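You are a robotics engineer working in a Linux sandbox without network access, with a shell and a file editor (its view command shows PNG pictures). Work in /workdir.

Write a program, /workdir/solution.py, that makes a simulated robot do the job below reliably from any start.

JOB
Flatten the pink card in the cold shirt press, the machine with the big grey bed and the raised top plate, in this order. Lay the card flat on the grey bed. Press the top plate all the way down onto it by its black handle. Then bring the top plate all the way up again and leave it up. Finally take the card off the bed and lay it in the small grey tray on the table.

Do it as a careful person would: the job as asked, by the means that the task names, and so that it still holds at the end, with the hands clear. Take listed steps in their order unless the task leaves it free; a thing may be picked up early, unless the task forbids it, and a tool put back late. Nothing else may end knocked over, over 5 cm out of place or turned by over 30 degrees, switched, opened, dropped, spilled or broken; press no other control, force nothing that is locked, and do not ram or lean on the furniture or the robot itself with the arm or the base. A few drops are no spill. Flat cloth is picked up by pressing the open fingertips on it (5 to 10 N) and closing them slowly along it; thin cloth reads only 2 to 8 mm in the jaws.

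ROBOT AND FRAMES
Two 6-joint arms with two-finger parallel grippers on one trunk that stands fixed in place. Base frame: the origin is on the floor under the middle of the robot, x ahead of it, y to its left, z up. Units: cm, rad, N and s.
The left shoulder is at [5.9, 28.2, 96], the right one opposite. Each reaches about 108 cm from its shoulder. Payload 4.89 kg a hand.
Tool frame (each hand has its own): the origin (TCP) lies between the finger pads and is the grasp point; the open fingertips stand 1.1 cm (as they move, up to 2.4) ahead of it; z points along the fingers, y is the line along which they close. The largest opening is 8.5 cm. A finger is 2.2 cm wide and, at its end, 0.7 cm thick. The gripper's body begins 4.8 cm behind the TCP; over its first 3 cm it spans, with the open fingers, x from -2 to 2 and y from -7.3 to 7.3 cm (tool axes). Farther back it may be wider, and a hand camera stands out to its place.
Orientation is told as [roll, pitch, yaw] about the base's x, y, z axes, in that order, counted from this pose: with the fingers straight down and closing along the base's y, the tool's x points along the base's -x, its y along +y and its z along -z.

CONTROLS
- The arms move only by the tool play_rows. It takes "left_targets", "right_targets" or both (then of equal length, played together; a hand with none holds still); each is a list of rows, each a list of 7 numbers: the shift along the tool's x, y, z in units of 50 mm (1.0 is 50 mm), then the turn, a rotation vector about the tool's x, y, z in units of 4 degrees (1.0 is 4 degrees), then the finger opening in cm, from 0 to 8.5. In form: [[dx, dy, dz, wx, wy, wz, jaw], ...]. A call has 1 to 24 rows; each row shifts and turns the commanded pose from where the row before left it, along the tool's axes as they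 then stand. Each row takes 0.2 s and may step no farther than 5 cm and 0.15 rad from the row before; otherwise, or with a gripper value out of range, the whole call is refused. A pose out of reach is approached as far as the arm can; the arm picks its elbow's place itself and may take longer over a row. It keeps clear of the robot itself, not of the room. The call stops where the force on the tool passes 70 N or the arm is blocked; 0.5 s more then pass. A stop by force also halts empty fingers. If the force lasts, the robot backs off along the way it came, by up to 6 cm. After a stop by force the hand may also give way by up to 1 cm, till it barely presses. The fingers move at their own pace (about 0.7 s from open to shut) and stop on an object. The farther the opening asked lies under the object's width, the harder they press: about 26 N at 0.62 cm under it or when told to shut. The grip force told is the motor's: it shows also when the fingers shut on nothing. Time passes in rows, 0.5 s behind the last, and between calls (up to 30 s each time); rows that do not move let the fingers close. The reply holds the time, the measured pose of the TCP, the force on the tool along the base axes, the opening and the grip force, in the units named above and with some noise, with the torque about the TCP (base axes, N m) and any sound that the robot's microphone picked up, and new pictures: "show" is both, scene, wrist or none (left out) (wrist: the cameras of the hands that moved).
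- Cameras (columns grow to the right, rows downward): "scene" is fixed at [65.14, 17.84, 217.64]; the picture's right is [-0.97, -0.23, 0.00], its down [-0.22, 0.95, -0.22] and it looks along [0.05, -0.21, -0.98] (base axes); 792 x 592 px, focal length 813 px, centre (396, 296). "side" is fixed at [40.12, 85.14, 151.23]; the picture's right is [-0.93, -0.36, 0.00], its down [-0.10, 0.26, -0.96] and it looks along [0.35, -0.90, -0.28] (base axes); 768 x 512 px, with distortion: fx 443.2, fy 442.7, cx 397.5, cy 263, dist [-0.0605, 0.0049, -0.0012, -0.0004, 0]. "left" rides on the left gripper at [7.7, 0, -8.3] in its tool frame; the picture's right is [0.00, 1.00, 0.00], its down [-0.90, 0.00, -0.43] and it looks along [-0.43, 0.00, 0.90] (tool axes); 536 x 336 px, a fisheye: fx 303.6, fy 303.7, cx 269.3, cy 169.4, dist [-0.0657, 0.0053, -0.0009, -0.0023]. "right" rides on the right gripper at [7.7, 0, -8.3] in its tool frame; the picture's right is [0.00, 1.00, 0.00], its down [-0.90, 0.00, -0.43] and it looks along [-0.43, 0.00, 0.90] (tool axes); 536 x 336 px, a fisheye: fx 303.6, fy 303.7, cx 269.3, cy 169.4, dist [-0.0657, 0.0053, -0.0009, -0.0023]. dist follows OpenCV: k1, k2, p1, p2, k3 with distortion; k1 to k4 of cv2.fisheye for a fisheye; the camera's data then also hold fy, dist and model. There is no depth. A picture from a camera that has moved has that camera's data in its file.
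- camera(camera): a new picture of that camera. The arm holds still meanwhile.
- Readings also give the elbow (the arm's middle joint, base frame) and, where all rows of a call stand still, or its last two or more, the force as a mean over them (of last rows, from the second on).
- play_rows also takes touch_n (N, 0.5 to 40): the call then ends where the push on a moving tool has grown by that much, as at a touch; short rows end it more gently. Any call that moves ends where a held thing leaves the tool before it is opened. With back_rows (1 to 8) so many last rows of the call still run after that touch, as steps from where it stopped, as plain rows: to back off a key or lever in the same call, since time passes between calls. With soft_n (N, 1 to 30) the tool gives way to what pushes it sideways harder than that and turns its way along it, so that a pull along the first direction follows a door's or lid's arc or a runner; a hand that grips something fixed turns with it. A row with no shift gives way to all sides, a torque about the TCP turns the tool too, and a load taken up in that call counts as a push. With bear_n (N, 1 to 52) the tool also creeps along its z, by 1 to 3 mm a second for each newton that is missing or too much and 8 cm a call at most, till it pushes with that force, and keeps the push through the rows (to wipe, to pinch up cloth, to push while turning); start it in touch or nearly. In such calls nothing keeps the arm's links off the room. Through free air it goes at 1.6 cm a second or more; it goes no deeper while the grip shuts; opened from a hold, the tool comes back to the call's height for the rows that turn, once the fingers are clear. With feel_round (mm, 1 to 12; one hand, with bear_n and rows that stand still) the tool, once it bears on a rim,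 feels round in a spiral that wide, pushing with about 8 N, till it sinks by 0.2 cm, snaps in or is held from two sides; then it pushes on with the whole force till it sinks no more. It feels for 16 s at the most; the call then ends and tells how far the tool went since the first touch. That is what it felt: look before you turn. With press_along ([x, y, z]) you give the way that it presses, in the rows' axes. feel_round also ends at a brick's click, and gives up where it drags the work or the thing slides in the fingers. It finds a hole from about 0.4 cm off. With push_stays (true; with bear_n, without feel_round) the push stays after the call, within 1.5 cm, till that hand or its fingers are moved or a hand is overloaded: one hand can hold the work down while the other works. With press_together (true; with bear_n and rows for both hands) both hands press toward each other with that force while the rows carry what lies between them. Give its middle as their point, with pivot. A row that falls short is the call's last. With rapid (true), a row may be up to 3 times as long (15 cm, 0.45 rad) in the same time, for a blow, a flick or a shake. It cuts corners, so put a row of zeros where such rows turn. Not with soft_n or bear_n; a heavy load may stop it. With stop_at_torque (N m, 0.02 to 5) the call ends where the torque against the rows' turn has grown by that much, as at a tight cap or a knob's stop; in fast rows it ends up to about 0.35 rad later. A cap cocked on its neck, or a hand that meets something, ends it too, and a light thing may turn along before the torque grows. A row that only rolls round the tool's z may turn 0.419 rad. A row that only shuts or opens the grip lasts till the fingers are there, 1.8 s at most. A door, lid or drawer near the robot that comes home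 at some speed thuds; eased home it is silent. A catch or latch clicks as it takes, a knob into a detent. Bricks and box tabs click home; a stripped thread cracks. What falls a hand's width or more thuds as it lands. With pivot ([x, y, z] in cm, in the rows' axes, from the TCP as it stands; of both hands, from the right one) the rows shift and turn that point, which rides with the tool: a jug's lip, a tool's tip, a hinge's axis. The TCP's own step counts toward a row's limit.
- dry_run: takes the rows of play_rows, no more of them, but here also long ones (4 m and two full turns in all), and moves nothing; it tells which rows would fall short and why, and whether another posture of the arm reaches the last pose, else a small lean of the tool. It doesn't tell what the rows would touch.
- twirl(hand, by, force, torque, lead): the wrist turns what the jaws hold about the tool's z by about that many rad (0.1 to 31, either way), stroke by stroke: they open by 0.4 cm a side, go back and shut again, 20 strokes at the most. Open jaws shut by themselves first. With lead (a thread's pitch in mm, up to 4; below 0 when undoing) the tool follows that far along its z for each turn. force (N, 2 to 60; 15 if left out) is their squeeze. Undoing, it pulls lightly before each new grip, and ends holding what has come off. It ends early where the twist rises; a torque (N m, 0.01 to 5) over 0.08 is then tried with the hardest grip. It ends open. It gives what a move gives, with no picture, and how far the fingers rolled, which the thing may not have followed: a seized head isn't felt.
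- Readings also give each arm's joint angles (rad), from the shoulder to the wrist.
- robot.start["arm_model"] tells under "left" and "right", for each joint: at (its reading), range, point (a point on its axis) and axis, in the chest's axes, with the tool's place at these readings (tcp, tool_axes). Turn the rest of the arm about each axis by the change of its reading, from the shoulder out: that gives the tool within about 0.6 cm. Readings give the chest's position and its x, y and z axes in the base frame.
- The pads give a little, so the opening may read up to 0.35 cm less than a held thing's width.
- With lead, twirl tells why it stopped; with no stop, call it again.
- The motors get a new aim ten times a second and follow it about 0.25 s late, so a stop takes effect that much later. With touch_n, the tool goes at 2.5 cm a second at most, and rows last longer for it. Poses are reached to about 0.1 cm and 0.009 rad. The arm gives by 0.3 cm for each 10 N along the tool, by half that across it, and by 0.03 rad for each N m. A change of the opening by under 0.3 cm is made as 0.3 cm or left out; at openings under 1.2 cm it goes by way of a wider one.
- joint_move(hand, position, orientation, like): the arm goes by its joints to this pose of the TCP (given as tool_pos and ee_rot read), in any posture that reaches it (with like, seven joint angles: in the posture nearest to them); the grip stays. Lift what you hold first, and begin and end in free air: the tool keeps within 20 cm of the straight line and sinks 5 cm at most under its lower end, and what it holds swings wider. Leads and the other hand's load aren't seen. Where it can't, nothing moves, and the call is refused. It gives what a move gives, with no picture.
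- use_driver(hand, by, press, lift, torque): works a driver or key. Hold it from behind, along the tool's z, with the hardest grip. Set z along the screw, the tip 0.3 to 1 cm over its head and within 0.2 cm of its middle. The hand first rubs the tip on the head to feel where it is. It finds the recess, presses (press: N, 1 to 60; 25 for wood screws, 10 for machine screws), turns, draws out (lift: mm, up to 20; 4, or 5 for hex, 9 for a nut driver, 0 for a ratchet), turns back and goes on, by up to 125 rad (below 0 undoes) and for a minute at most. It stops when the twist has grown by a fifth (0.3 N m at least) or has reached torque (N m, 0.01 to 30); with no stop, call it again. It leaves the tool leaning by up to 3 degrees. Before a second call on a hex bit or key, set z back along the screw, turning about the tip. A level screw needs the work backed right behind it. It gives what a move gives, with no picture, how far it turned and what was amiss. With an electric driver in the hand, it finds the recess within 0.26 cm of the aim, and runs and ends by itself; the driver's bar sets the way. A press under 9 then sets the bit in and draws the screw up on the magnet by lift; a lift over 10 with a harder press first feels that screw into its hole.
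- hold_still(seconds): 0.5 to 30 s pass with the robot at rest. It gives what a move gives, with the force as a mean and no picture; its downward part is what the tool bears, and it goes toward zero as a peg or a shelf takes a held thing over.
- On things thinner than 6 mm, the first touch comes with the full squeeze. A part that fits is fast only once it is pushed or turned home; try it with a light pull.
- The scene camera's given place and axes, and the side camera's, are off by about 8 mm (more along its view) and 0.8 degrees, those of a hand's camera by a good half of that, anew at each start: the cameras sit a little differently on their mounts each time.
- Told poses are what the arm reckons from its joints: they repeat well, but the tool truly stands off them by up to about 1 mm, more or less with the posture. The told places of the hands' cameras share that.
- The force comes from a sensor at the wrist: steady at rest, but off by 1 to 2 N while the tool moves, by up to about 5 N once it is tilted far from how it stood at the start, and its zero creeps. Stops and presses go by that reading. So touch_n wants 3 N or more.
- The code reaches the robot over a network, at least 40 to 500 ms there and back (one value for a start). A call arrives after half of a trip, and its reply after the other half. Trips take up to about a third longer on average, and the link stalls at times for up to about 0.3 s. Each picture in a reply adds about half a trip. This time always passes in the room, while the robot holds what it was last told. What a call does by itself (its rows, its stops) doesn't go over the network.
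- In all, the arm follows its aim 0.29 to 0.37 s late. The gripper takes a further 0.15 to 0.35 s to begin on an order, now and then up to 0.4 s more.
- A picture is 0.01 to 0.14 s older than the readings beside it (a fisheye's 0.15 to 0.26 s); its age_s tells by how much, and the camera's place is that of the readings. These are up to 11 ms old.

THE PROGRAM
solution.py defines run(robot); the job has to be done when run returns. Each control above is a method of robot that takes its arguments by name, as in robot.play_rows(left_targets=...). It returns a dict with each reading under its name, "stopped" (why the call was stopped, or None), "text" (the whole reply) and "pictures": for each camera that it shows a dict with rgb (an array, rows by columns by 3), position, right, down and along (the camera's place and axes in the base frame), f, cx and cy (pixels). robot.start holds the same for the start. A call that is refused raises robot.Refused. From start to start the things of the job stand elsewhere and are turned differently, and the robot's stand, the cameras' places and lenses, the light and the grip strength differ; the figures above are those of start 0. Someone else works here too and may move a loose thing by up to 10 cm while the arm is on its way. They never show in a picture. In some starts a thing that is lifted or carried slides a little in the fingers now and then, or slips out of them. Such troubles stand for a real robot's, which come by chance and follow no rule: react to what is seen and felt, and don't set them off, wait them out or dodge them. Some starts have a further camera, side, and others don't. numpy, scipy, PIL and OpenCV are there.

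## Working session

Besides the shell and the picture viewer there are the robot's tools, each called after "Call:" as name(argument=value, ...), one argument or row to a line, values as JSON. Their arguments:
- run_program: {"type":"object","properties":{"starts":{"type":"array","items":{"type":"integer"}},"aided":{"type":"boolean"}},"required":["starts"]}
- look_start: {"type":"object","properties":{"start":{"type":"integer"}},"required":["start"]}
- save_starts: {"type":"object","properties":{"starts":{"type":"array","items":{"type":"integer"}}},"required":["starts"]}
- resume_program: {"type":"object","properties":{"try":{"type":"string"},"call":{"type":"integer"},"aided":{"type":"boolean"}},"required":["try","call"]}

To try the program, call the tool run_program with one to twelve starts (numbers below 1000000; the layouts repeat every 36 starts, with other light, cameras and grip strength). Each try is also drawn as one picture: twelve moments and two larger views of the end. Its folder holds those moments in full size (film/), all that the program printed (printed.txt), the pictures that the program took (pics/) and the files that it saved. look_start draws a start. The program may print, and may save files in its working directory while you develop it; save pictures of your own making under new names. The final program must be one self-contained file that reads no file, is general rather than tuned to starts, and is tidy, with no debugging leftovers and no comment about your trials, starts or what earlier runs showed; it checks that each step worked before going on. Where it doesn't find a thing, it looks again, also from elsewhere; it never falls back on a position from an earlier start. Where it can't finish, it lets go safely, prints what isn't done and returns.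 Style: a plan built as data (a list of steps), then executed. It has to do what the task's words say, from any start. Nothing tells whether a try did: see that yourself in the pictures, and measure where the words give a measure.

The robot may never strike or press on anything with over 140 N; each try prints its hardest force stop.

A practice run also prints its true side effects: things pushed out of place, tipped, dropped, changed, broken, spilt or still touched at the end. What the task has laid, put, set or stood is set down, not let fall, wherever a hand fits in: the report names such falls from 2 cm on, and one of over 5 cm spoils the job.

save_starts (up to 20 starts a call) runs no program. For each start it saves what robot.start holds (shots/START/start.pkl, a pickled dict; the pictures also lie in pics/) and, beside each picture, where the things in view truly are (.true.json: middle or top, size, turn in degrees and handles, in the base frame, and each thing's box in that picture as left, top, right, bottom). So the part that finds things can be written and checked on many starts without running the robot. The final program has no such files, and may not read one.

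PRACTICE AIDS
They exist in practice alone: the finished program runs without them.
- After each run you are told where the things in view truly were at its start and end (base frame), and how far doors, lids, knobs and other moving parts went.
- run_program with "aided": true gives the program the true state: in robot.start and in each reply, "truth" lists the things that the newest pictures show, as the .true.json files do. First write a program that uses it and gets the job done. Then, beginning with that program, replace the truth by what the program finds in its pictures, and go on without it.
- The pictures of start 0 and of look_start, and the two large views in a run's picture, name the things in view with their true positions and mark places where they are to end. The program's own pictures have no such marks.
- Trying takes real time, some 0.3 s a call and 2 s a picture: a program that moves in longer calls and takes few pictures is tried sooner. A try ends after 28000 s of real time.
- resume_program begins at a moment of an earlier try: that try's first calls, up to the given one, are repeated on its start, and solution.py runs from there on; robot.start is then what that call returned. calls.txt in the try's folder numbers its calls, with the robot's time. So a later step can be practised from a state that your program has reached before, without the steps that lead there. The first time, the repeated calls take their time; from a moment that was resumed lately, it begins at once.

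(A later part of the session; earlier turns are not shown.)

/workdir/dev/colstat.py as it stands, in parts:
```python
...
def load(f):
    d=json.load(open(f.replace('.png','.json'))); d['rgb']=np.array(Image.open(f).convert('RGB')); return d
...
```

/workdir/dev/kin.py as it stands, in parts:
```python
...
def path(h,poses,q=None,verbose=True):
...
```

View /workdir/dev/m1.png

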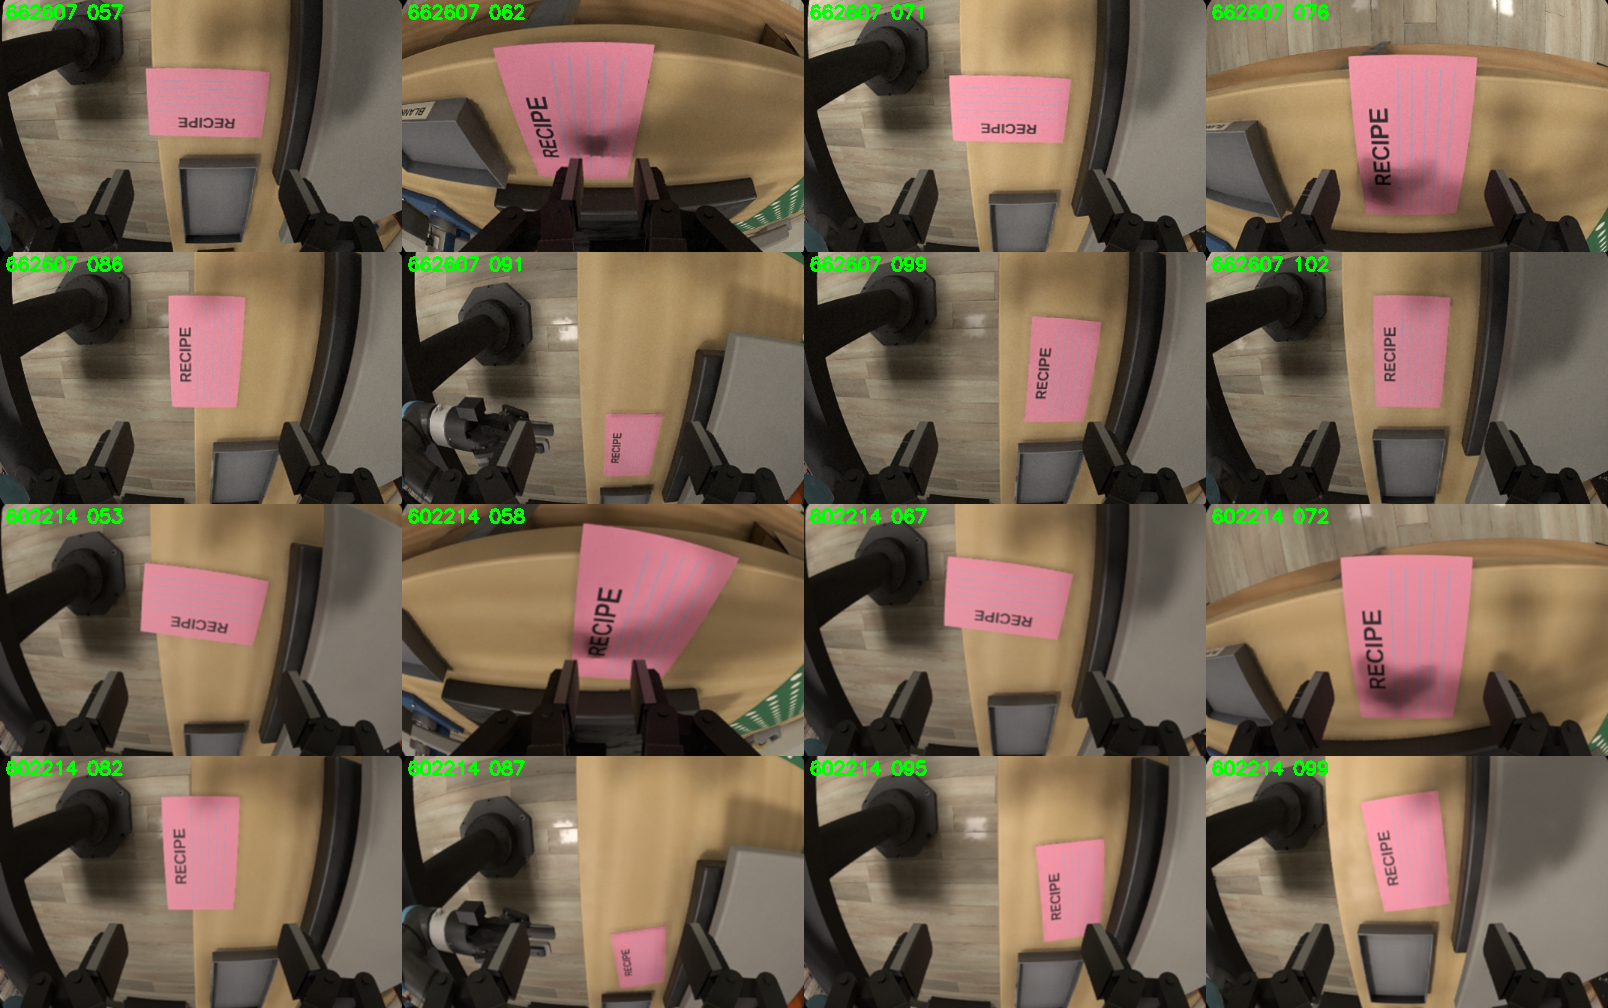

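View /workdir/runs/035_start503266/film.png

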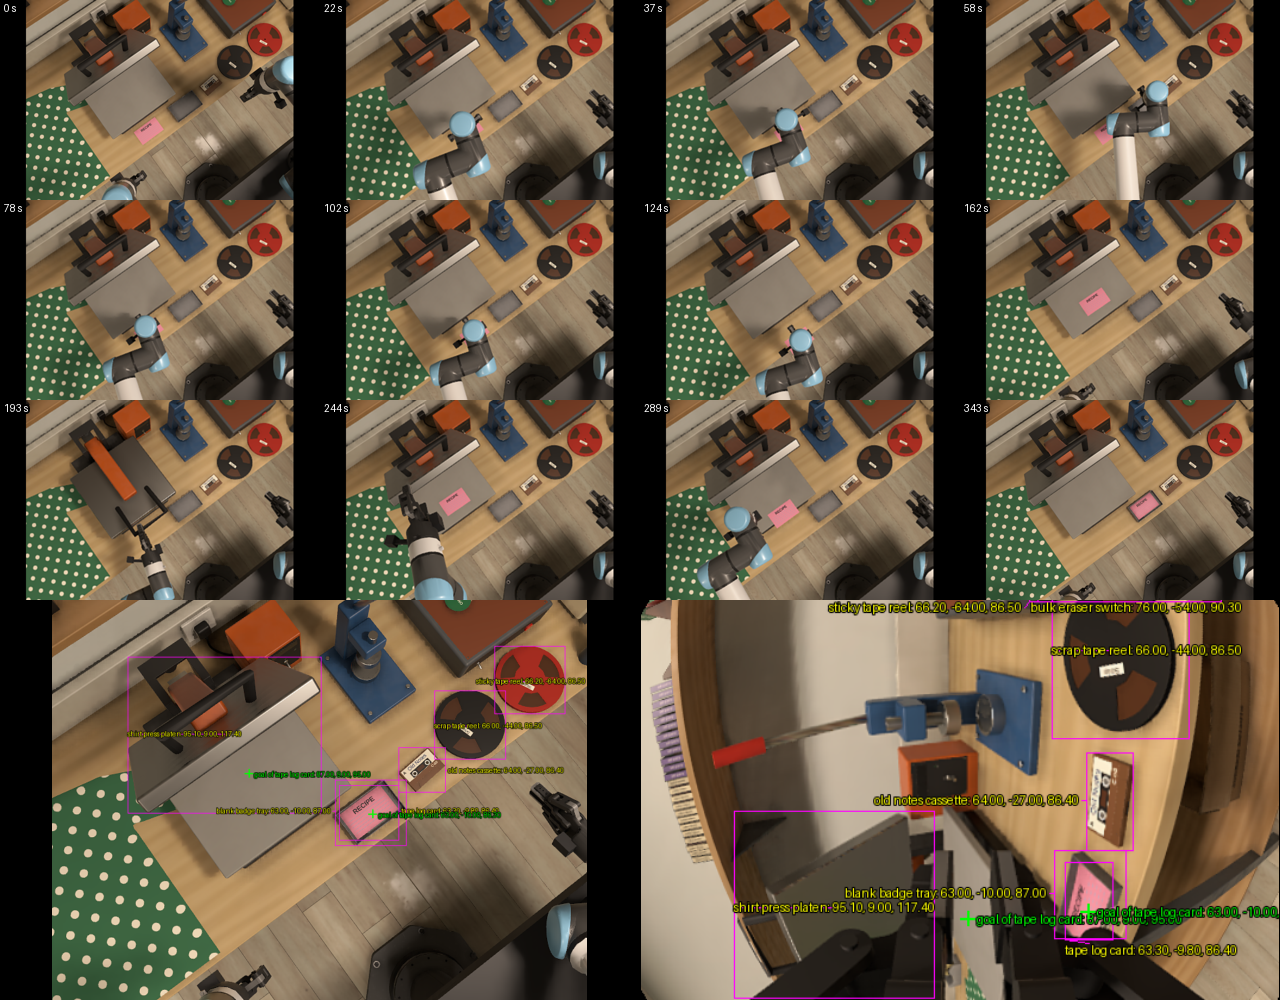

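```bash
cd /workdir && cat > dev/ends.py <<'EOF'
import glob,cv2,numpy as np,os,sys
ims=[]
for d in sorted(glob.glob(f'/workdir/runs/{sys.argv[1]}_start*')):
    f=sorted(glob.glob(d+'/film/*.png'))[-1]
    im=cv2.resize(cv2.imread(f),(400,300),interpolation=cv2.INTER_AREA); cv2.putText(im,d.split('start')[1],(5,18),0,.6,(0,255,0),2); ims.append(im)
while len(ims)%4: ims.append(ims[0]*0)
cv2.imwrite('/workdir/dev/m1.png',np.vstack([np.hstack(ims[i:i+4]) for i in range(0,len(ims),4)]))
EOF
python3 dev/ends.py 035; python3 -c "
import random
random.seed(5)
done={22,15,1,23,28,19,27,3,34,6}
L=[k for k in range(36) if k not in done]
S=[36*random.randrange(4100,27000)+k for k in L]
print(S[:12]);print(S[12:24]);print(S[24:])"
```

```text
[882396, 448922, 570532, 962069, 916747, 772856, 181809, 696862, 441371, 913152, 208777, 332618]
[281140, 586169, 700938, 438464, 596757, 789036, 267901, 824642, 441749, 163074, 403267, 629096]
[477321, 362411]
```

View /workdir/dev/m1.png

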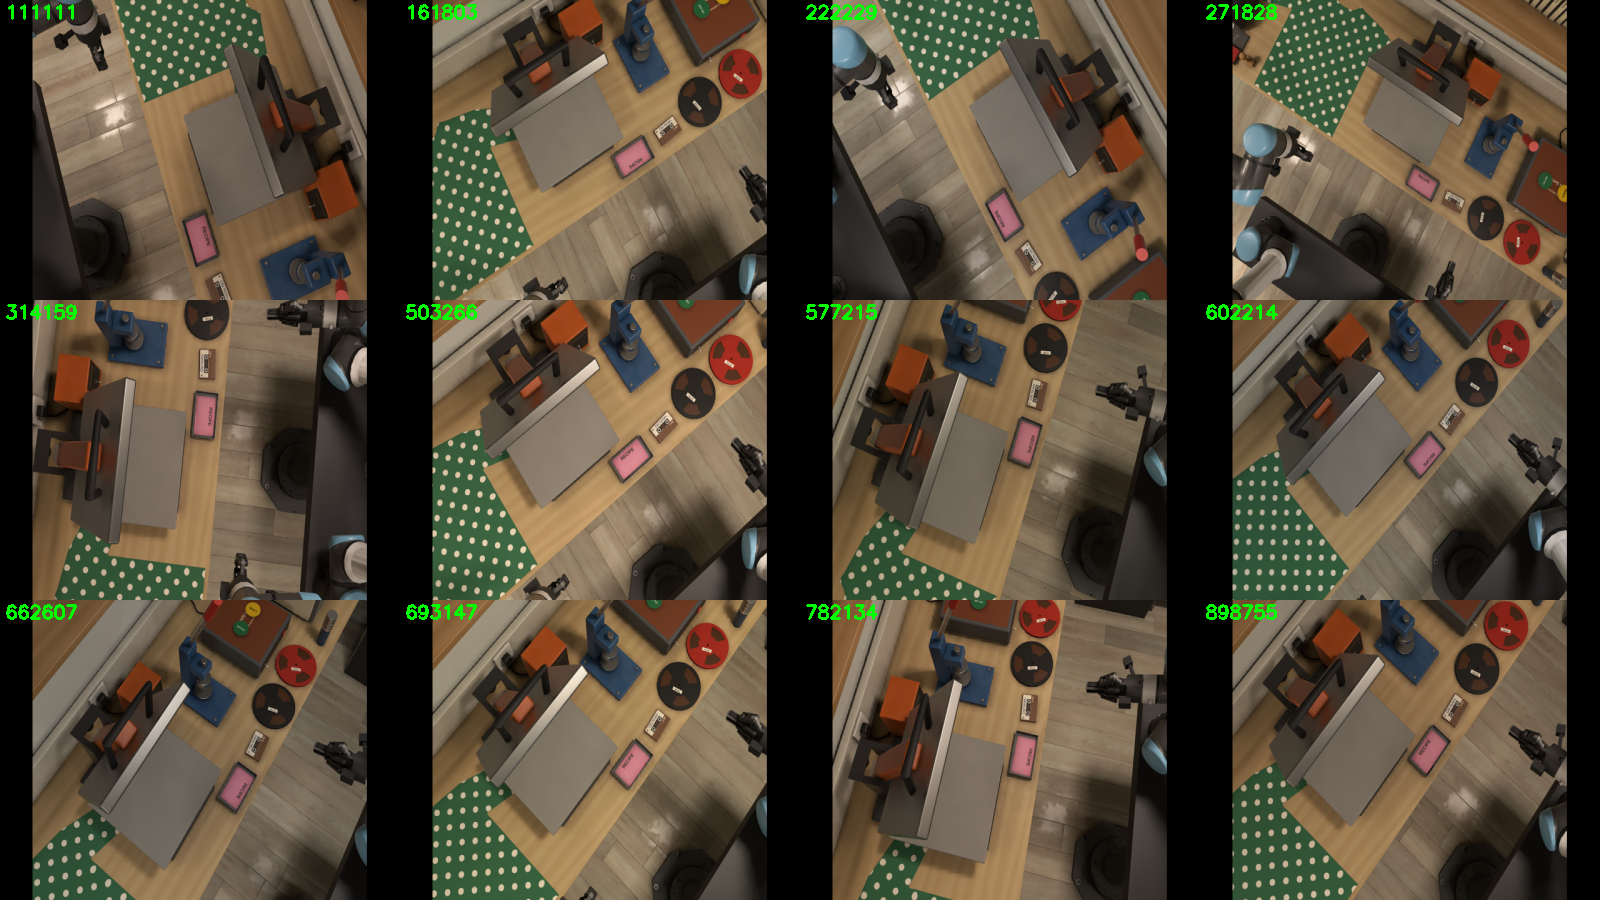

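Call:
run_program(
  starts=[882396,448922,570532,962069,916747,772856,181809,696862,441371,913152,208777,332618],
)

```text
start 882396: the program ran to its end; ended at 314 s after 143 calls; force stops 0; side effects: none; picture: runs/036_start882396/film.png
truly, at the start (base frame, cm): tape log card middle [62.2, 7.9, 86.1], turned -89.0 degrees; shirt press bed top [87.0, 4.0, 95.0], turned -90.0 degrees; shirt press platen middle [95.1, 4.0, 117.4], turned to 55.0 degrees (shut 0.0, open 55.0); blank badge tray top [63.0, -15.0, 86.3], turned -90.0 degrees; old notes cassette middle [64.0, -32.0, 86.4], turned -85.0 degrees; blank badge tray middle [63.0, -15.0, 87.0], turned -90.0 degrees; badge press lever middle [92.5, -36.0, 126.8], turned to -0.0 degrees (shut 0.0, open 60.0); scrap tape reel middle [66.0, -49.0, 86.5], turned 15.0 degrees
truly, at the end (base frame, cm): tape log card middle [62.9, -14.7, 86.4], turned -92.0 degrees; shirt press bed top [87.0, 4.0, 95.0], turned -90.0 degrees; shirt press platen middle [95.1, 4.0, 117.4], turned to 55.0 degrees (shut 0.0, open 55.0); blank badge tray top [63.1, -15.0, 86.3], turned -90.0 degrees; old notes cassette middle [64.0, -32.0, 86.4], turned -85.0 degrees; scrap tape reel middle [66.0, -49.0, 86.5], turned 15.0 degrees; blank badge tray middle [63.1, -15.0, 87.0], turned -90.0 degrees; bulk eraser switch middle [76.0, -59.0, 90.3], turned to -0.0 degrees (shut 0.0, open 50.0)
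truly, parts that move: shirt press platen turns from 0 (shut) to 55 (open) degrees: 55 at the start, 0.2 to 55 on the way, 55 at the end; badge press lever turns from 0 (shut) to 60 (open) degrees: -0 at the start, -0 to -0 on the way, -0 at the end; badge press ram slides from 0 (shut) to 52 (open) mm: 0 at the start, 0 to 0 on the way, 0 at the end; shirt press switch turns from 0 (shut) to 50 (open) degrees: -0 at the start, -0 to -0 on the way, -0 at the end; bulk eraser switch turns from 0 (shut) to 50 (open) degrees: -0 at the start, -0 to -0 on the way, -0 at the end
Done: the card was pressed and lies in the tray.

start 448922: the program ran to its end; ended at 404 s after 158 calls; force stops 0; side effects: none; picture: runs/036_start448922/film.png
truly, at the start (base frame, cm): tape log card middle [62.5, 8.1, 86.1], turned -10.0 degrees; shirt press bed top [87.0, -1.0, 95.0], turned -90.0 degrees; shirt press platen middle [95.1, -1.0, 117.4], turned to 55.0 degrees (shut 0.0, open 55.0); blank badge tray top [63.0, -20.0, 86.3], turned -90.0 degrees; blank badge tray middle [63.0, -20.0, 87.0], turned -90.0 degrees; old notes cassette middle [64.0, -37.0, 86.4], turned -85.0 degrees; badge press lever middle [92.5, -41.0, 126.8], turned to -0.0 degrees (shut 0.0, open 60.0)
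truly, at the end (base frame, cm): tape log card middle [63.4, -19.9, 86.4], turned -89.0 degrees; shirt press bed top [87.0, -1.0, 95.0], turned -90.0 degrees; shirt press platen middle [95.1, -1.0, 117.4], turned to 55.0 degrees (shut 0.0, open 55.0); blank badge tray top [63.1, -20.0, 86.3], turned -90.0 degrees; old notes cassette middle [64.0, -37.0, 86.4], turned -85.0 degrees; blank badge tray middle [63.1, -20.0, 87.0], turned -90.0 degrees; scrap tape reel middle [66.0, -54.0, 86.5], turned 15.0 degrees
truly, parts that move: shirt press platen turns from 0 (shut) to 55 (open) degrees: 55 at the start, 0.2 to 55 on the way, 55 at the end; badge press lever turns from 0 (shut) to 60 (open) degrees: -0 at the start, -0 to -0 on the way, -0 at the end; shirt press switch turns from 0 (shut) to 50 (open) degrees: -0 at the start, -0 to -0 on the way, -0 at the end; badge press ram slides from 0 (shut) to 52 (open) mm: 0 at the start, 0 to 0 on the way, 0 at the end
Done: the card was pressed and lies in the tray.

start 570532: the program ran to its end; ended at 382 s after 178 calls; force stops 0; side effects: none; picture: runs/036_start570532/film.png
truly, at the start (base frame, cm): tape log card middle [64.5, 8.4, 86.1], turned 79.0 degrees; shirt press bed top [87.0, 4.0, 95.0], turned -90.0 degrees; shirt press platen middle [95.1, 4.0, 117.4], turned to 55.0 degrees (shut 0.0, open 55.0); blank badge tray top [63.0, -15.0, 86.3], turned -90.0 degrees; old notes cassette middle [64.0, -32.0, 86.4], turned -85.0 degrees; blank badge tray middle [63.0, -15.0, 87.0], turned -90.0 degrees; badge press lever middle [92.5, -36.0, 126.8], turned to -0.0 degrees (shut 0.0, open 60.0); scrap tape reel middle [66.0, -49.0, 86.5], turned 15.0 degrees
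truly, at the end (base frame, cm): tape log card middle [62.9, -14.8, 86.4], turned 91.0 degrees; shirt press bed top [87.0, 4.0, 95.0], turned -90.0 degrees; shirt press platen middle [95.1, 4.0, 117.4], turned to 55.0 degrees (shut 0.0, open 55.0); blank badge tray top [63.1, -14.9, 86.3], turned -90.0 degrees; old notes cassette middle [64.0, -32.0, 86.4], turned -85.0 degrees; scrap tape reel middle [66.0, -49.0, 86.5], turned 15.0 degrees; blank badge tray middle [63.1, -14.9, 87.0], turned -90.0 degrees
truly, parts that move: shirt press platen turns from 0 (shut) to 55 (open) degrees: 55 at the start, 0.2 to 55 on the way, 55 at the end; badge press lever turns from 0 (shut) to 60 (open) degrees: -0 at the start, -0 to -0 on the way, -0 at the end; bulk eraser switch turns from 0 (shut) to 50 (open) degrees: -0 at the start, -0 to -0 on the way, -0 at the end; shirt press switch turns from 0 (shut) to 50 (open) degrees: -0 at the start, -0 to -0 on the way, -0 at the end; badge press ram slides from 0 (shut) to 52 (open) mm: 0 at the start, 0 to 0 on the way, 0 at the end
Done: the card was pressed and lies in the tray.

start 962069: the program ran to its end; ended at 329 s after 156 calls; force stops 0; side effects: none; picture: runs/036_start962069/film.png
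truly, at the start (base frame, cm): tape log card middle [61.2, 15.5, 86.1], turned 133.0 degrees; shirt press bed top [87.0, 9.0, 95.0], turned -90.0 degrees; shirt press platen middle [95.1, 9.0, 117.4], turned to 55.0 degrees (shut 0.0, open 55.0); blank badge tray top [63.0, -10.0, 86.3], turned -90.0 degrees; old notes cassette middle [64.0, -27.0, 86.4], turned -85.0 degrees; badge press lever middle [92.5, -31.0, 126.8], turned to -0.0 degrees (shut 0.0, open 60.0); scrap tape reel middle [66.0, -44.0, 86.5], turned 15.0 degrees; blank badge tray middle [63.0, -10.0, 87.0], turned -90.0 degrees
truly, at the end (base frame, cm): tape log card middle [62.9, -9.8, 86.4], turned 91.0 degrees; shirt press bed top [87.0, 9.0, 95.0], turned -90.0 degrees; shirt press platen middle [95.1, 9.0, 117.4], turned to 55.0 degrees (shut 0.0, open 55.0); blank badge tray top [63.1, -10.0, 86.3], turned -90.0 degrees; old notes cassette middle [64.0, -27.0, 86.4], turned -85.0 degrees; scrap tape reel middle [66.0, -44.0, 86.5], turned 15.0 degrees; blank badge tray middle [63.1, -10.0, 87.0], turned -90.0 degrees; bulk eraser switch middle [76.0, -54.0, 90.3], turned to -0.0 degrees (shut 0.0, open 50.0); sticky tape reel middle [66.2, -64.0, 86.5], turned 25.0 degrees
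truly, parts that move: shirt press platen turns from 0 (shut) to 55 (open) degrees: 55 at the start, 0.2 to 55 on the way, 55 at the end; badge press lever turns from 0 (shut) to 60 (open) degrees: -0 at the start, -0 to -0 on the way, -0 at the end; bulk eraser switch turns from 0 (shut) to 50 (open) degrees: -0 at the start, -0 to -0 on the way, -0 at the end; badge press ram slides from 0 (shut) to 52 (open) mm: 0 at the start, 0 to 0 on the way, 0 at the end; shirt press switch turns from 0 (shut) to 50 (open) degrees: -0 at the start, -0 to -0 on the way, -0 at the end
Done: the card was pressed and lies in the tray.

start 916747: the program ran to its end; ended at 391 s after 157 calls; force stops 0; side effects: none; picture: runs/036_start916747/film.png
truly, at the start (base frame, cm): tape log card middle [61.6, 5.9, 86.1], turned -20.0 degrees; shirt press bed top [87.0, -1.0, 95.0], turned -90.0 degrees; shirt press platen middle [95.1, -1.0, 117.4], turned to 55.0 degrees (shut 0.0, open 55.0); blank badge tray top [63.0, -20.0, 86.3], turned -90.0 degrees; blank badge tray middle [63.0, -20.0, 87.0], turned -90.0 degrees; old notes cassette middle [64.0, -37.0, 86.4], turned -85.0 degrees; badge press lever middle [92.5, -41.0, 126.8], turned to -0.0 degrees (shut 0.0, open 60.0)
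truly, at the end (base frame, cm): tape log card middle [62.9, -19.9, 86.4], turned -89.0 degrees; shirt press bed top [87.0, -1.0, 95.0], turned -90.0 degrees; shirt press platen middle [95.1, -1.0, 117.4], turned to 55.0 degrees (shut 0.0, open 55.0); blank badge tray top [63.0, -20.0, 86.3], turned -90.0 degrees; old notes cassette middle [64.0, -37.0, 86.4], turned -85.0 degrees; blank badge tray middle [63.0, -20.0, 87.0], turned -90.0 degrees; scrap tape reel middle [66.0, -54.0, 86.5], turned 15.0 degrees
truly, parts that move: shirt press platen turns from 0 (shut) to 55 (open) degrees: 55 at the start, 0.2 to 55 on the way, 55 at the end; badge press lever turns from 0 (shut) to 60 (open) degrees: -0 at the start, -0 to -0 on the way, -0 at the end; badge press ram slides from 0 (shut) to 52 (open) mm: 0 at the start, 0 to 0 on the way, 0 at the end; shirt press switch turns from 0 (shut) to 50 (open) degrees: -0 at the start, -0 to -0 on the way, -0 at the end
Done: the card was pressed and lies in the tray.

start 772856: the program ran to its end; ended at 345 s after 159 calls; force stops 0; side effects: none; picture: runs/036_start772856/film.png
truly, at the start (base frame, cm): tape log card middle [62.0, 17.5, 86.1], turned 5.0 degrees; shirt press bed top [87.0, 9.0, 95.0], turned -90.0 degrees; shirt press platen middle [95.1, 9.0, 117.4], turned to 55.0 degrees (shut 0.0, open 55.0); blank badge tray top [63.0, -10.0, 86.3], turned -90.0 degrees; old notes cassette middle [64.0, -27.0, 86.4], turned -85.0 degrees; badge press lever middle [92.5, -31.0, 126.8], turned to -0.0 degrees (shut 0.0, open 60.0); scrap tape reel middle [66.0, -44.0, 86.5], turned 15.0 degrees; blank badge tray middle [63.0, -10.0, 87.0], turned -90.0 degrees
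truly, at the end (base frame, cm): tape log card middle [63.1, -9.9, 86.4], turned 91.0 degrees; shirt press bed top [87.0, 9.0, 95.0], turned -90.0 degrees; shirt press platen middle [95.1, 9.0, 117.4], turned to 55.0 degrees (shut 0.0, open 55.0); blank badge tray top [63.1, -10.0, 86.3], turned -90.0 degrees; old notes cassette middle [64.0, -27.0, 86.4], turned -85.0 degrees; scrap tape reel middle [66.0, -44.0, 86.5], turned 15.0 degrees; blank badge tray middle [63.1, -10.0, 87.0], turned -90.0 degrees; bulk eraser switch middle [76.0, -54.0, 90.3], turned to -0.0 degrees (shut 0.0, open 50.0); sticky tape reel middle [66.2, -64.0, 86.5], turned 25.0 degrees
truly, parts that move: shirt press platen turns from 0 (shut) to 55 (open) degrees: 55 at the start, 0.2 to 55 on the way, 55 at the end; badge press lever turns from 0 (shut) to 60 (open) degrees: -0 at the start, -0 to -0 on the way, -0 at the end; bulk eraser switch turns from 0 (shut) to 50 (open) degrees: -0 at the start, -0 to -0 on the way, -0 at the end; badge press ram slides from 0 (shut) to 52 (open) mm: 0 at the start, 0 to 0 on the way, 0 at the end; shirt press switch turns from 0 (shut) to 50 (open) degrees: -0 at the start, -0 to -0 on the way, -0 at the end
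Done: the card was pressed and lies in the tray.

start 181809: the program ran to its end; ended at 336 s after 157 calls; force stops 0; side effects: none; picture: runs/036_start181809/film.png
truly, at the start (base frame, cm): tape log card middle [63.0, 16.2, 86.1], turned -126.0 degrees; shirt press bed top [87.0, 9.0, 95.0], turned -90.0 degrees; shirt press platen middle [95.1, 9.0, 117.4], turned to 55.0 degrees (shut 0.0, open 55.0); blank badge tray top [63.0, -10.0, 86.3], turned -90.0 degrees; old notes cassette middle [64.0, -27.0, 86.4], turned -85.0 degrees; badge press lever middle [92.5, -31.0, 126.8], turned to -0.0 degrees (shut 0.0, open 60.0); scrap tape reel middle [66.0, -44.0, 86.5], turned 15.0 degrees; blank badge tray middle [63.0, -10.0, 87.0], turned -90.0 degrees
truly, at the end (base frame, cm): tape log card middle [62.7, -9.8, 86.4], turned -89.0 degrees; shirt press bed top [87.0, 9.0, 95.0], turned -90.0 degrees; shirt press platen middle [95.1, 9.0, 117.4], turned to 55.0 degrees (shut 0.0, open 55.0); blank badge tray top [63.0, -10.0, 86.3], turned -90.0 degrees; old notes cassette middle [64.0, -27.0, 86.4], turned -85.0 degrees; scrap tape reel middle [66.0, -44.0, 86.5], turned 15.0 degrees; blank badge tray middle [63.0, -10.0, 87.0], turned -90.0 degrees; bulk eraser switch middle [76.0, -54.0, 90.3], turned to -0.0 degrees (shut 0.0, open 50.0); sticky tape reel middle [66.2, -64.0, 86.5], turned 25.0 degrees
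truly, parts that move: shirt press platen turns from 0 (shut) to 55 (open) degrees: 55 at the start, 0.2 to 55 on the way, 55 at the end; badge press lever turns from 0 (shut) to 60 (open) degrees: -0 at the start, -0 to -0 on the way, -0 at the end; bulk eraser switch turns from 0 (shut) to 50 (open) degrees: -0 at the start, -0 to -0 on the way, -0 at the end; shirt press switch turns from 0 (shut) to 50 (open) degrees: -0 at the start, -0 to -0 on the way, -0 at the end; badge press ram slides from 0 (shut) to 52 (open) mm: 0 at the start, 0 to 0 on the way, 0 at the end
Done: the card was pressed and lies in the tray.

start 696862: the program ran to its end; ended at 368 s after 156 calls; force stops 0; side effects: none; picture: runs/036_start696862/film.png
truly, at the start (base frame, cm): tape log card middle [63.2, 15.3, 86.1], turned 89.0 degrees; shirt press bed top [87.0, 9.0, 95.0], turned -90.0 degrees; shirt press platen middle [95.1, 9.0, 117.4], turned to 55.0 degrees (shut 0.0, open 55.0); blank badge tray top [63.0, -10.0, 86.3], turned -90.0 degrees; old notes cassette middle [64.0, -27.0, 86.4], turned -85.0 degrees; badge press lever middle [92.5, -31.0, 126.8], turned to -0.0 degrees (shut 0.0, open 60.0); scrap tape reel middle [66.0, -44.0, 86.5], turned 15.0 degrees; blank badge tray middle [63.0, -10.0, 87.0], turned -90.0 degrees
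truly, at the end (base frame, cm): tape log card middle [63.2, -9.8, 86.4], turned 90.0 degrees; shirt press bed top [87.0, 9.0, 95.0], turned -90.0 degrees; shirt press platen middle [95.1, 9.0, 117.4], turned to 55.0 degrees (shut 0.0, open 55.0); blank badge tray top [63.0, -10.0, 86.3], turned -90.0 degrees; old notes cassette middle [64.0, -27.0, 86.4], turned -85.0 degrees; scrap tape reel middle [66.0, -44.0, 86.5], turned 15.0 degrees; blank badge tray middle [63.0, -10.0, 87.0], turned -90.0 degrees; bulk eraser switch middle [76.0, -54.0, 90.3], turned to -0.0 degrees (shut 0.0, open 50.0); sticky tape reel middle [66.2, -64.0, 86.5], turned 25.0 degrees
truly, parts that move: shirt press platen turns from 0 (shut) to 55 (open) degrees: 55 at the start, 0.2 to 55 on the way, 55 at the end; badge press lever turns from 0 (shut) to 60 (open) degrees: -0 at the start, -0 to -0 on the way, -0 at the end; bulk eraser switch turns from 0 (shut) to 50 (open) degrees: -0 at the start, -0 to -0 on the way, -0 at the end; badge press ram slides from 0 (shut) to 52 (open) mm: 0 at the start, 0 to 0 on the way, 0 at the end; shirt press switch turns from 0 (shut) to 50 (open) degrees: -0 at the start, -0 to -0 on the way, -0 at the end
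Done: the card was pressed and lies in the tray.

start 441371: the program ran to its end; ended at 343 s after 160 calls; force stops 0; side effects: none; picture: runs/036_start441371/film.png
truly, at the start (base frame, cm): tape log card middle [63.6, 8.1, 86.1], turned -100.0 degrees; shirt press bed top [87.0, 9.0, 95.0], turned -90.0 degrees; shirt press platen middle [95.1, 9.0, 117.4], turned to 55.0 degrees (shut 0.0, open 55.0); blank badge tray top [63.0, -10.0, 86.3], turned -90.0 degrees; old notes cassette middle [64.0, -27.0, 86.4], turned -85.0 degrees; badge press lever middle [92.5, -31.0, 126.8], turned to -0.0 degrees (shut 0.0, open 60.0); scrap tape reel middle [66.0, -44.0, 86.5], turned 15.0 degrees; blank badge tray middle [63.0, -10.0, 87.0], turned -90.0 degrees
truly, at the end (base frame, cm): tape log card middle [63.4, -10.0, 86.4], turned -89.0 degrees; shirt press bed top [87.0, 9.0, 95.0], turned -90.0 degrees; shirt press platen middle [95.1, 9.0, 117.4], turned to 55.0 degrees (shut 0.0, open 55.0); blank badge tray top [63.0, -10.0, 86.3], turned -90.0 degrees; old notes cassette middle [64.0, -27.0, 86.4], turned -85.0 degrees; scrap tape reel middle [66.0, -44.0, 86.5], turned 15.0 degrees; blank badge tray middle [63.0, -10.0, 87.0], turned -90.0 degrees; bulk eraser switch middle [76.0, -54.0, 90.3], turned to -0.0 degrees (shut 0.0, open 50.0); sticky tape reel middle [66.2, -64.0, 86.5], turned 25.0 degrees
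truly, parts that move: shirt press platen turns from 0 (shut) to 55 (open) degrees: 55 at the start, 0.2 to 55 on the way, 55 at the end; badge press lever turns from 0 (shut) to 60 (open) degrees: -0 at the start, -0 to -0 on the way, -0 at the end; bulk eraser switch turns from 0 (shut) to 50 (open) degrees: -0 at the start, -0 to -0 on the way, -0 at the end; shirt press switch turns from 0 (shut) to 50 (open) degrees: -0 at the start, -0 to -0 on the way, -0 at the end; badge press ram slides from 0 (shut) to 52 (open) mm: 0 at the start, 0 to 0 on the way, 0 at the end
Done: the card was pressed and lies in the tray.

start 913152: the program ran to its end; ended at 340 s after 158 calls; force stops 0; side effects: none; picture: runs/036_start913152/film.png
truly, at the start (base frame, cm): tape log card middle [62.5, -4.5, 86.1], turned 17.0 degrees; shirt press bed top [87.0, -1.0, 95.0], turned -90.0 degrees; shirt press platen middle [95.1, -1.0, 117.4], turned to 55.0 degrees (shut 0.0, open 55.0); blank badge tray top [63.0, -20.0, 86.3], turned -90.0 degrees; blank badge tray middle [63.0, -20.0, 87.0], turned -90.0 degrees; old notes cassette middle [64.0, -37.0, 86.4], turned -85.0 degrees; badge press lever middle [92.5, -41.0, 126.8], turned to -0.0 degrees (shut 0.0, open 60.0)
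truly, at the end (base frame, cm): tape log card middle [63.1, -19.9, 86.4], turned 90.0 degrees; shirt press bed top [87.0, -1.0, 95.0], turned -90.0 degrees; shirt press platen middle [95.1, -1.0, 117.4], turned to 55.0 degrees (shut 0.0, open 55.0); blank badge tray top [63.0, -20.0, 86.3], turned -90.0 degrees; old notes cassette middle [64.0, -37.0, 86.4], turned -85.0 degrees; blank badge tray middle [63.0, -20.0, 87.0], turned -90.0 degrees; scrap tape reel middle [66.0, -54.0, 86.5], turned 15.0 degrees
truly, parts that move: shirt press platen turns from 0 (shut) to 55 (open) degrees: 55 at the start, 0.2 to 55 on the way, 55 at the end; badge press lever turns from 0 (shut) to 60 (open) degrees: -0 at the start, -0 to -0 on the way, -0 at the end; badge press ram slides from 0 (shut) to 52 (open) mm: 0 at the start, 0 to 0 on the way, 0 at the end; shirt press switch turns from 0 (shut) to 50 (open) degrees: -0 at the start, -0 to -0 on the way, -0 at the end
Done: the card was pressed and lies in the tray.

start 208777: the program ran to its end; ended at 323 s after 157 calls; force stops 0; side effects: none; picture: runs/036_start208777/film.png
truly, at the start (base frame, cm): tape log card middle [61.7, 3.7, 86.1], turned -49.0 degrees; shirt press bed top [87.0, -1.0, 95.0], turned -90.0 degrees; shirt press platen middle [95.1, -1.0, 117.4], turned to 55.0 degrees (shut 0.0, open 55.0); blank badge tray top [63.0, -20.0, 86.3], turned -90.0 degrees; blank badge tray middle [63.0, -20.0, 87.0], turned -90.0 degrees; old notes cassette middle [64.0, -37.0, 86.4], turned -85.0 degrees; badge press lever middle [92.5, -41.0, 126.8], turned to -0.0 degrees (shut 0.0, open 60.0)
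truly, at the end (base frame, cm): tape log card middle [63.1, -19.8, 86.4], turned -89.0 degrees; shirt press bed top [87.0, -1.0, 95.0], turned -90.0 degrees; shirt press platen middle [95.1, -1.0, 117.4], turned to 55.0 degrees (shut 0.0, open 55.0); blank badge tray top [63.0, -20.0, 86.3], turned -90.0 degrees; old notes cassette middle [64.0, -37.0, 86.4], turned -85.0 degrees; blank badge tray middle [63.0, -20.0, 87.0], turned -90.0 degrees; scrap tape reel middle [66.0, -54.0, 86.5], turned 15.0 degrees
truly, parts that move: shirt press platen turns from 0 (shut) to 55 (open) degrees: 55 at the start, 0.2 to 55 on the way, 55 at the end; badge press lever turns from 0 (shut) to 60 (open) degrees: -0 at the start, -0 to -0 on the way, -0 at the end; shirt press switch turns from 0 (shut) to 50 (open) degrees: -0 at the start, -0 to -0 on the way, -0 at the end; badge press ram slides from 0 (shut) to 52 (open) mm: 0 at the start, 0 to 0 on the way, 0 at the end
Done: the card was pressed and lies in the tray.

start 332618: the program ran to its end; ended at 425 s after 204 calls; force stops 0; side effects: none; picture: runs/036_start332618/film.png
truly, at the start (base frame, cm): tape log card middle [62.1, 9.1, 86.1], turned 47.0 degrees; shirt press bed top [87.0, 4.0, 95.0], turned -90.0 degrees; shirt press platen middle [95.1, 4.0, 117.4], turned to 55.0 degrees (shut 0.0, open 55.0); blank badge tray top [63.0, -15.0, 86.3], turned -90.0 degrees; old notes cassette middle [64.0, -32.0, 86.4], turned -85.0 degrees; blank badge tray middle [63.0, -15.0, 87.0], turned -90.0 degrees; badge press lever middle [92.5, -36.0, 126.8], turned to -0.0 degrees (shut 0.0, open 60.0); scrap tape reel middle [66.0, -49.0, 86.5], turned 15.0 degrees
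truly, at the end (base frame, cm): tape log card middle [63.1, -14.9, 86.4], turned 91.0 degrees; shirt press bed top [87.0, 4.0, 95.0], turned -90.0 degrees; shirt press platen middle [95.1, 4.0, 117.4], turned to 55.0 degrees (shut 0.0, open 55.0); blank badge tray top [63.1, -15.0, 86.3], turned -90.0 degrees; old notes cassette middle [64.0, -32.0, 86.4], turned -85.0 degrees; scrap tape reel middle [66.0, -49.0, 86.5], turned 15.0 degrees; blank badge tray middle [63.1, -15.0, 87.0], turned -90.0 degrees; bulk eraser switch middle [76.0, -59.0, 90.3], turned to -0.0 degrees (shut 0.0, open 50.0)
truly, parts that move: shirt press platen turns from 0 (shut) to 55 (open) degrees: 55 at the start, 0.2 to 55 on the way, 55 at the end; badge press lever turns from 0 (shut) to 60 (open) degrees: -0 at the start, -0 to -0 on the way, -0 at the end; bulk eraser switch turns from 0 (shut) to 50 (open) degrees: -0 at the start, -0 to -0 on the way, -0 at the end; badge press ram slides from 0 (shut) to 52 (open) mm: 0 at the start, 0 to 0 on the way, 0 at the end; shirt press switch turns from 0 (shut) to 50 (open) degrees: -0 at the start, -0 to -0 on the way, -0 at the end
Setback in lay_on_bed: stopped in row 5 (right hand): the held thing left the tool; the commanded pose is now the measured one
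Setback in check_on_bed: the card does not lie flat on the bed
Done: the card was pressed and lies in the tray.
```

```bash
cd /workdir && python3 dev/ends.py 036; d=runs/036_start332618; grep -n "left the tool" -B8 -A6 $d/calls.txt | cut -c1-220 | head -40; ls $d/pics | grep png | tr '\n' ' '; python3 - <<'EOF'
import glob,cv2,numpy as np,os
fs=[f for f in sorted(glob.glob('/workdir/runs/036_start332618/pics/*_left.png')) if '/000' not in f][15:27]
ims=[]
for f in fs:
    im=cv2.resize(cv2.imread(f),None,fx=.75,fy=.75); cv2.putText(im,os.path.basename(f)[:3],(5,18),0,.6,(0,255,0),2); ims.append(im)
cv2.imwrite('/workdir/dev/m2.png',np.vstack([np.hstack(ims[i:i+4]) for i in range(0,12,4)]))
EOF
```

```text
000_left.png 000_right.png 000_scene.png 000_side.png 006_scene.png 009_left.png 013_left.png 016_left.png 020_left.png 024_left.png 027_left.png 031_left.png 035_left.png 038_left.png 042_left.png 048_left.png 053_left.png 058_left.png 067_left.png 073_left.png 084_left.png 089_left.png 103_left.png 106_left.png 113_left.png 118_left.png 126_left.png 130_left.png 140_left.png 144_left.png 160_left.png 192_left.png 197_left.png 200_left.png 203_left.png 208_left.png 215_left.png 220_left.png 231_left.png 239_left.png 
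```

View /workdir/dev/m2.png

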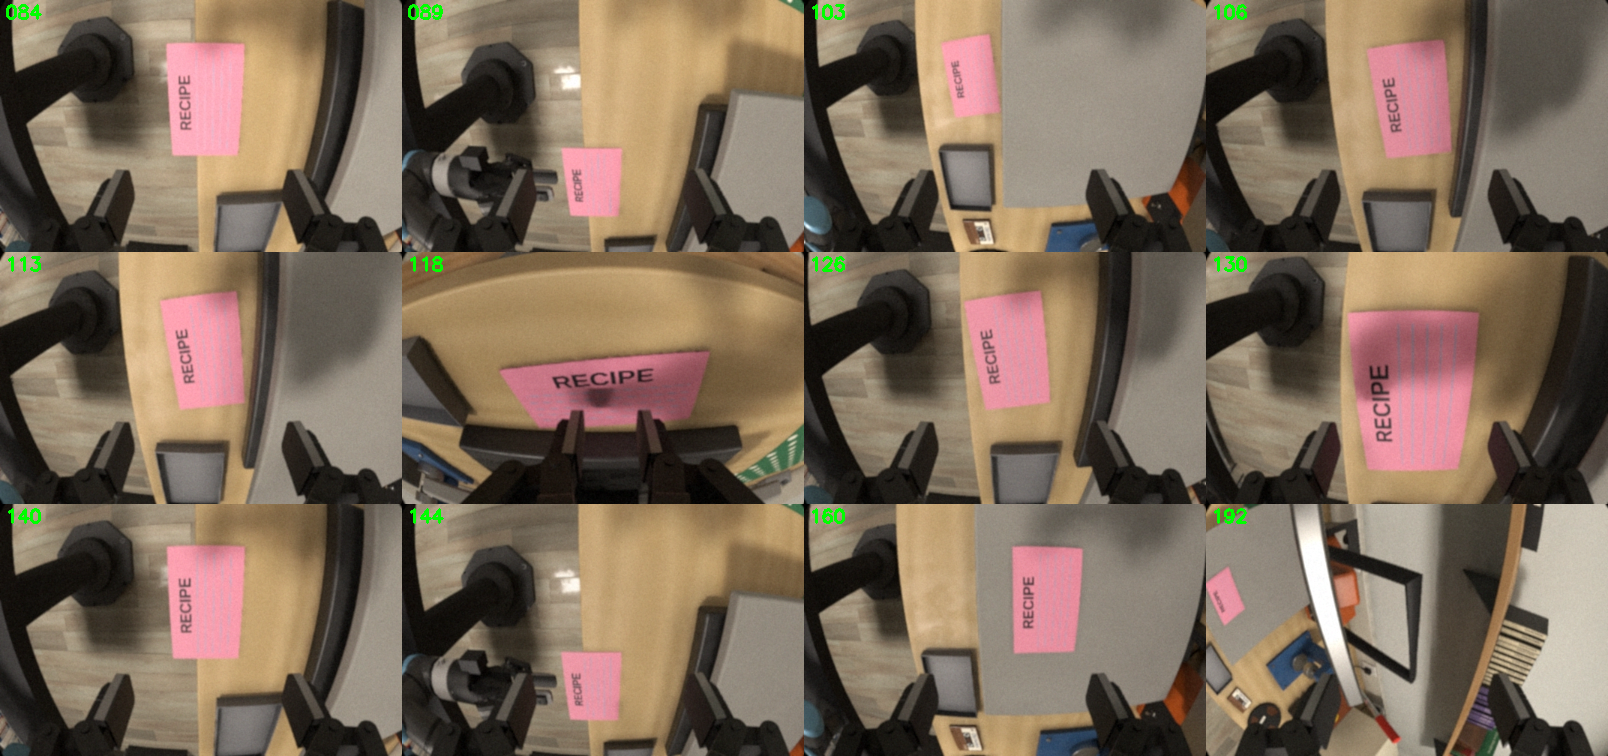

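View /workdir/dev/m1.png

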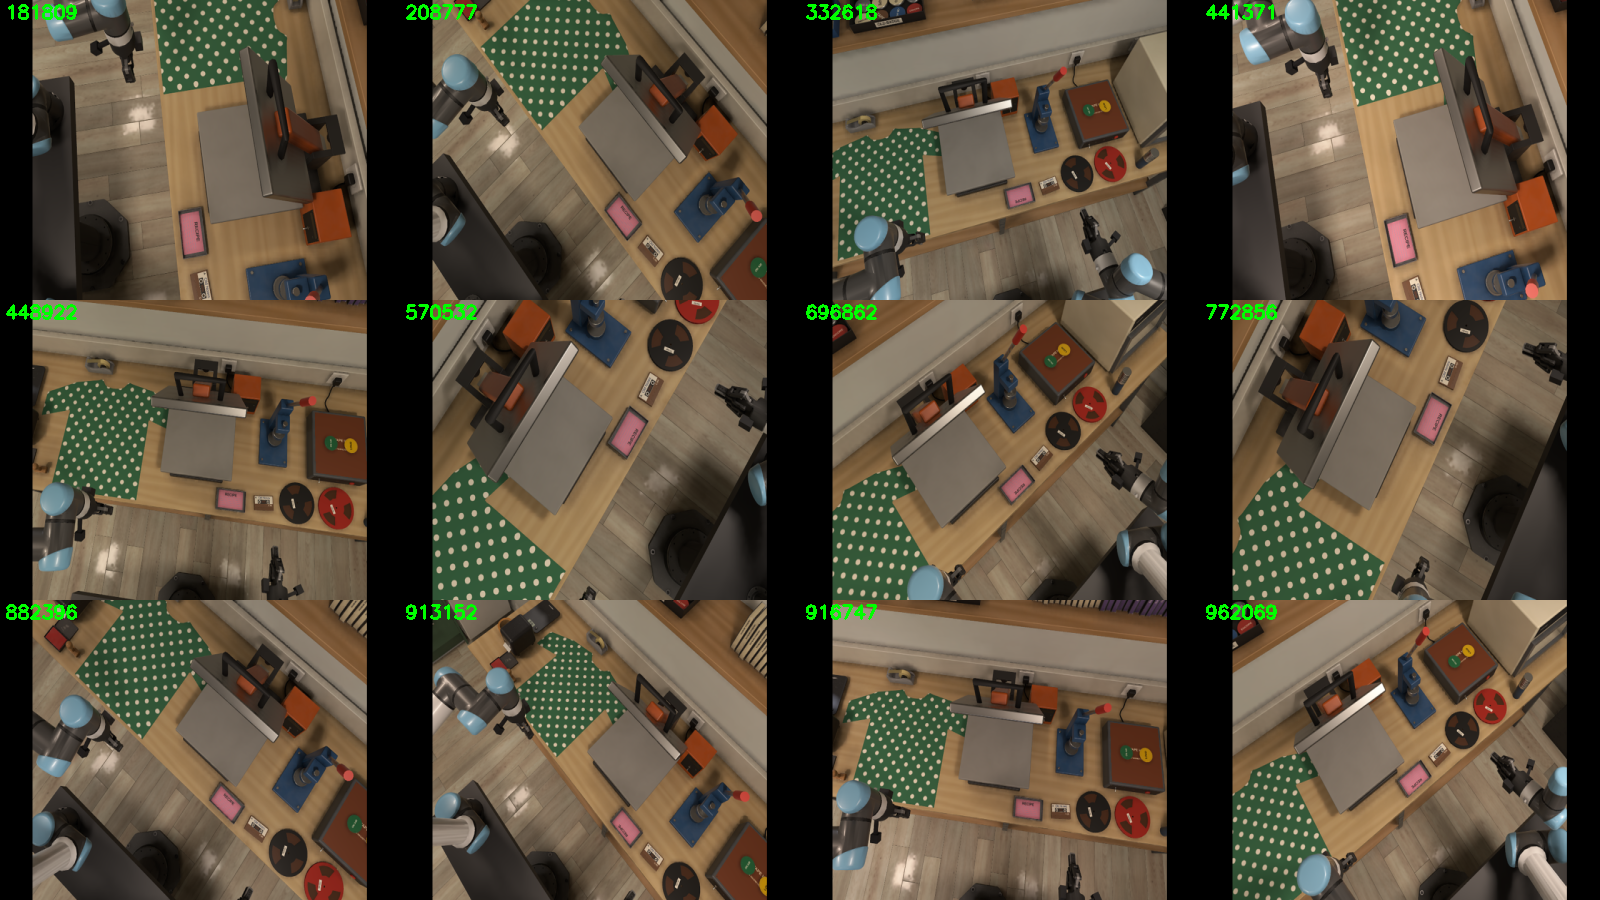

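```bash
cd /workdir && sed -n '88,104p' runs/036_start332618/calls.txt | cut -c1-400; echo; cat runs/023_start36019/printed.txt; grep -n "play_rows" runs/023_start36019/calls.txt | sed -n '55,75p' | cut -c1-200; python3 - <<'EOF'
import json,glob
for n in ('103','106'):
    print(n,json.load(open(f'/workdir/runs/036_start332618/pics/{n}_left.json')))
EOF
```

```text
88 172.4 s play_rows
89 176.5 s play_rows
90 177.6 s hold_still
91 177.7 s camera
92 181.4 s play_rows
93 186.1 s play_rows
94 187.2 s hold_still
95 187.3 s camera
96 189.3 s play_rows
97 190.6 s play_rows
98 192.8 s play_rows
99 193.9 s play_rows
100 198.4 s play_rows
101 199.4 s hold_still
102 199.5 s camera
103 200.9 s play_rows
104 205.6 s play_rows

Setback in lay_on_bed: stopped in row 5 (right hand): the held thing left the tool; the commanded pose is now the measured one
Setback in check_on_bed: the card does not lie flat on the bed
Done: the card was pressed and lies in the tray.
101:101 235.6 s play_rows
102:102 241.4 s play_rows
103:103 247.2 s play_rows
104:104 251.5 s play_rows
105:105 256.5 s play_rows
108:108 260.2 s play_rows
111:111 266.1 s play_rows
112:112 271.1 s play_rows
115:115 275.3 s play_rows
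116:116 276.9 s play_rows
117:117 279.6 s play_rows
118:118 281.0 s play_rows
119:119 285.8 s play_rows
122:122 289.1 s play_rows
123:123 294.2 s play_rows
126:126 299.3 s play_rows
127:127 300.9 s play_rows
128:128 305.3 s play_rows
129:129 307.1 s play_rows
130:130 309.6 s play_rows
133:133 313.9 s play_rows
103 {'position': [71.02, 12.6, 120.47], 'right': [1.0, 0.0025, -0.0011], 'down': [0.0027, -0.9035, 0.4286], 'along': [0.0001, -0.4286, -0.9035], 'f': 303.6, 'cx': 269.3, 'cy': 169.4, 'fy': 303.7, 'dist': [-0.0657, 0.0053, -0.0009, -0.0023], 'model': 'fisheye', 'age_s': 0.242}
106 {'position': [64.99, 12.63, 108.52], 'right': [1.0, 0.0028, -0.0014], 'down': [0.0031, -0.9035, 0.4286], 'along': [-0.0001, -0.4286, -0.9035], 'f': 303.6, 'cx': 269.3, 'cy': 169.4, 'fy': 303.7, 'dist': [-0.0657, 0.0053, -0.0009, -0.0023], 'model': 'fisheye', 'age_s': 0.257}
```

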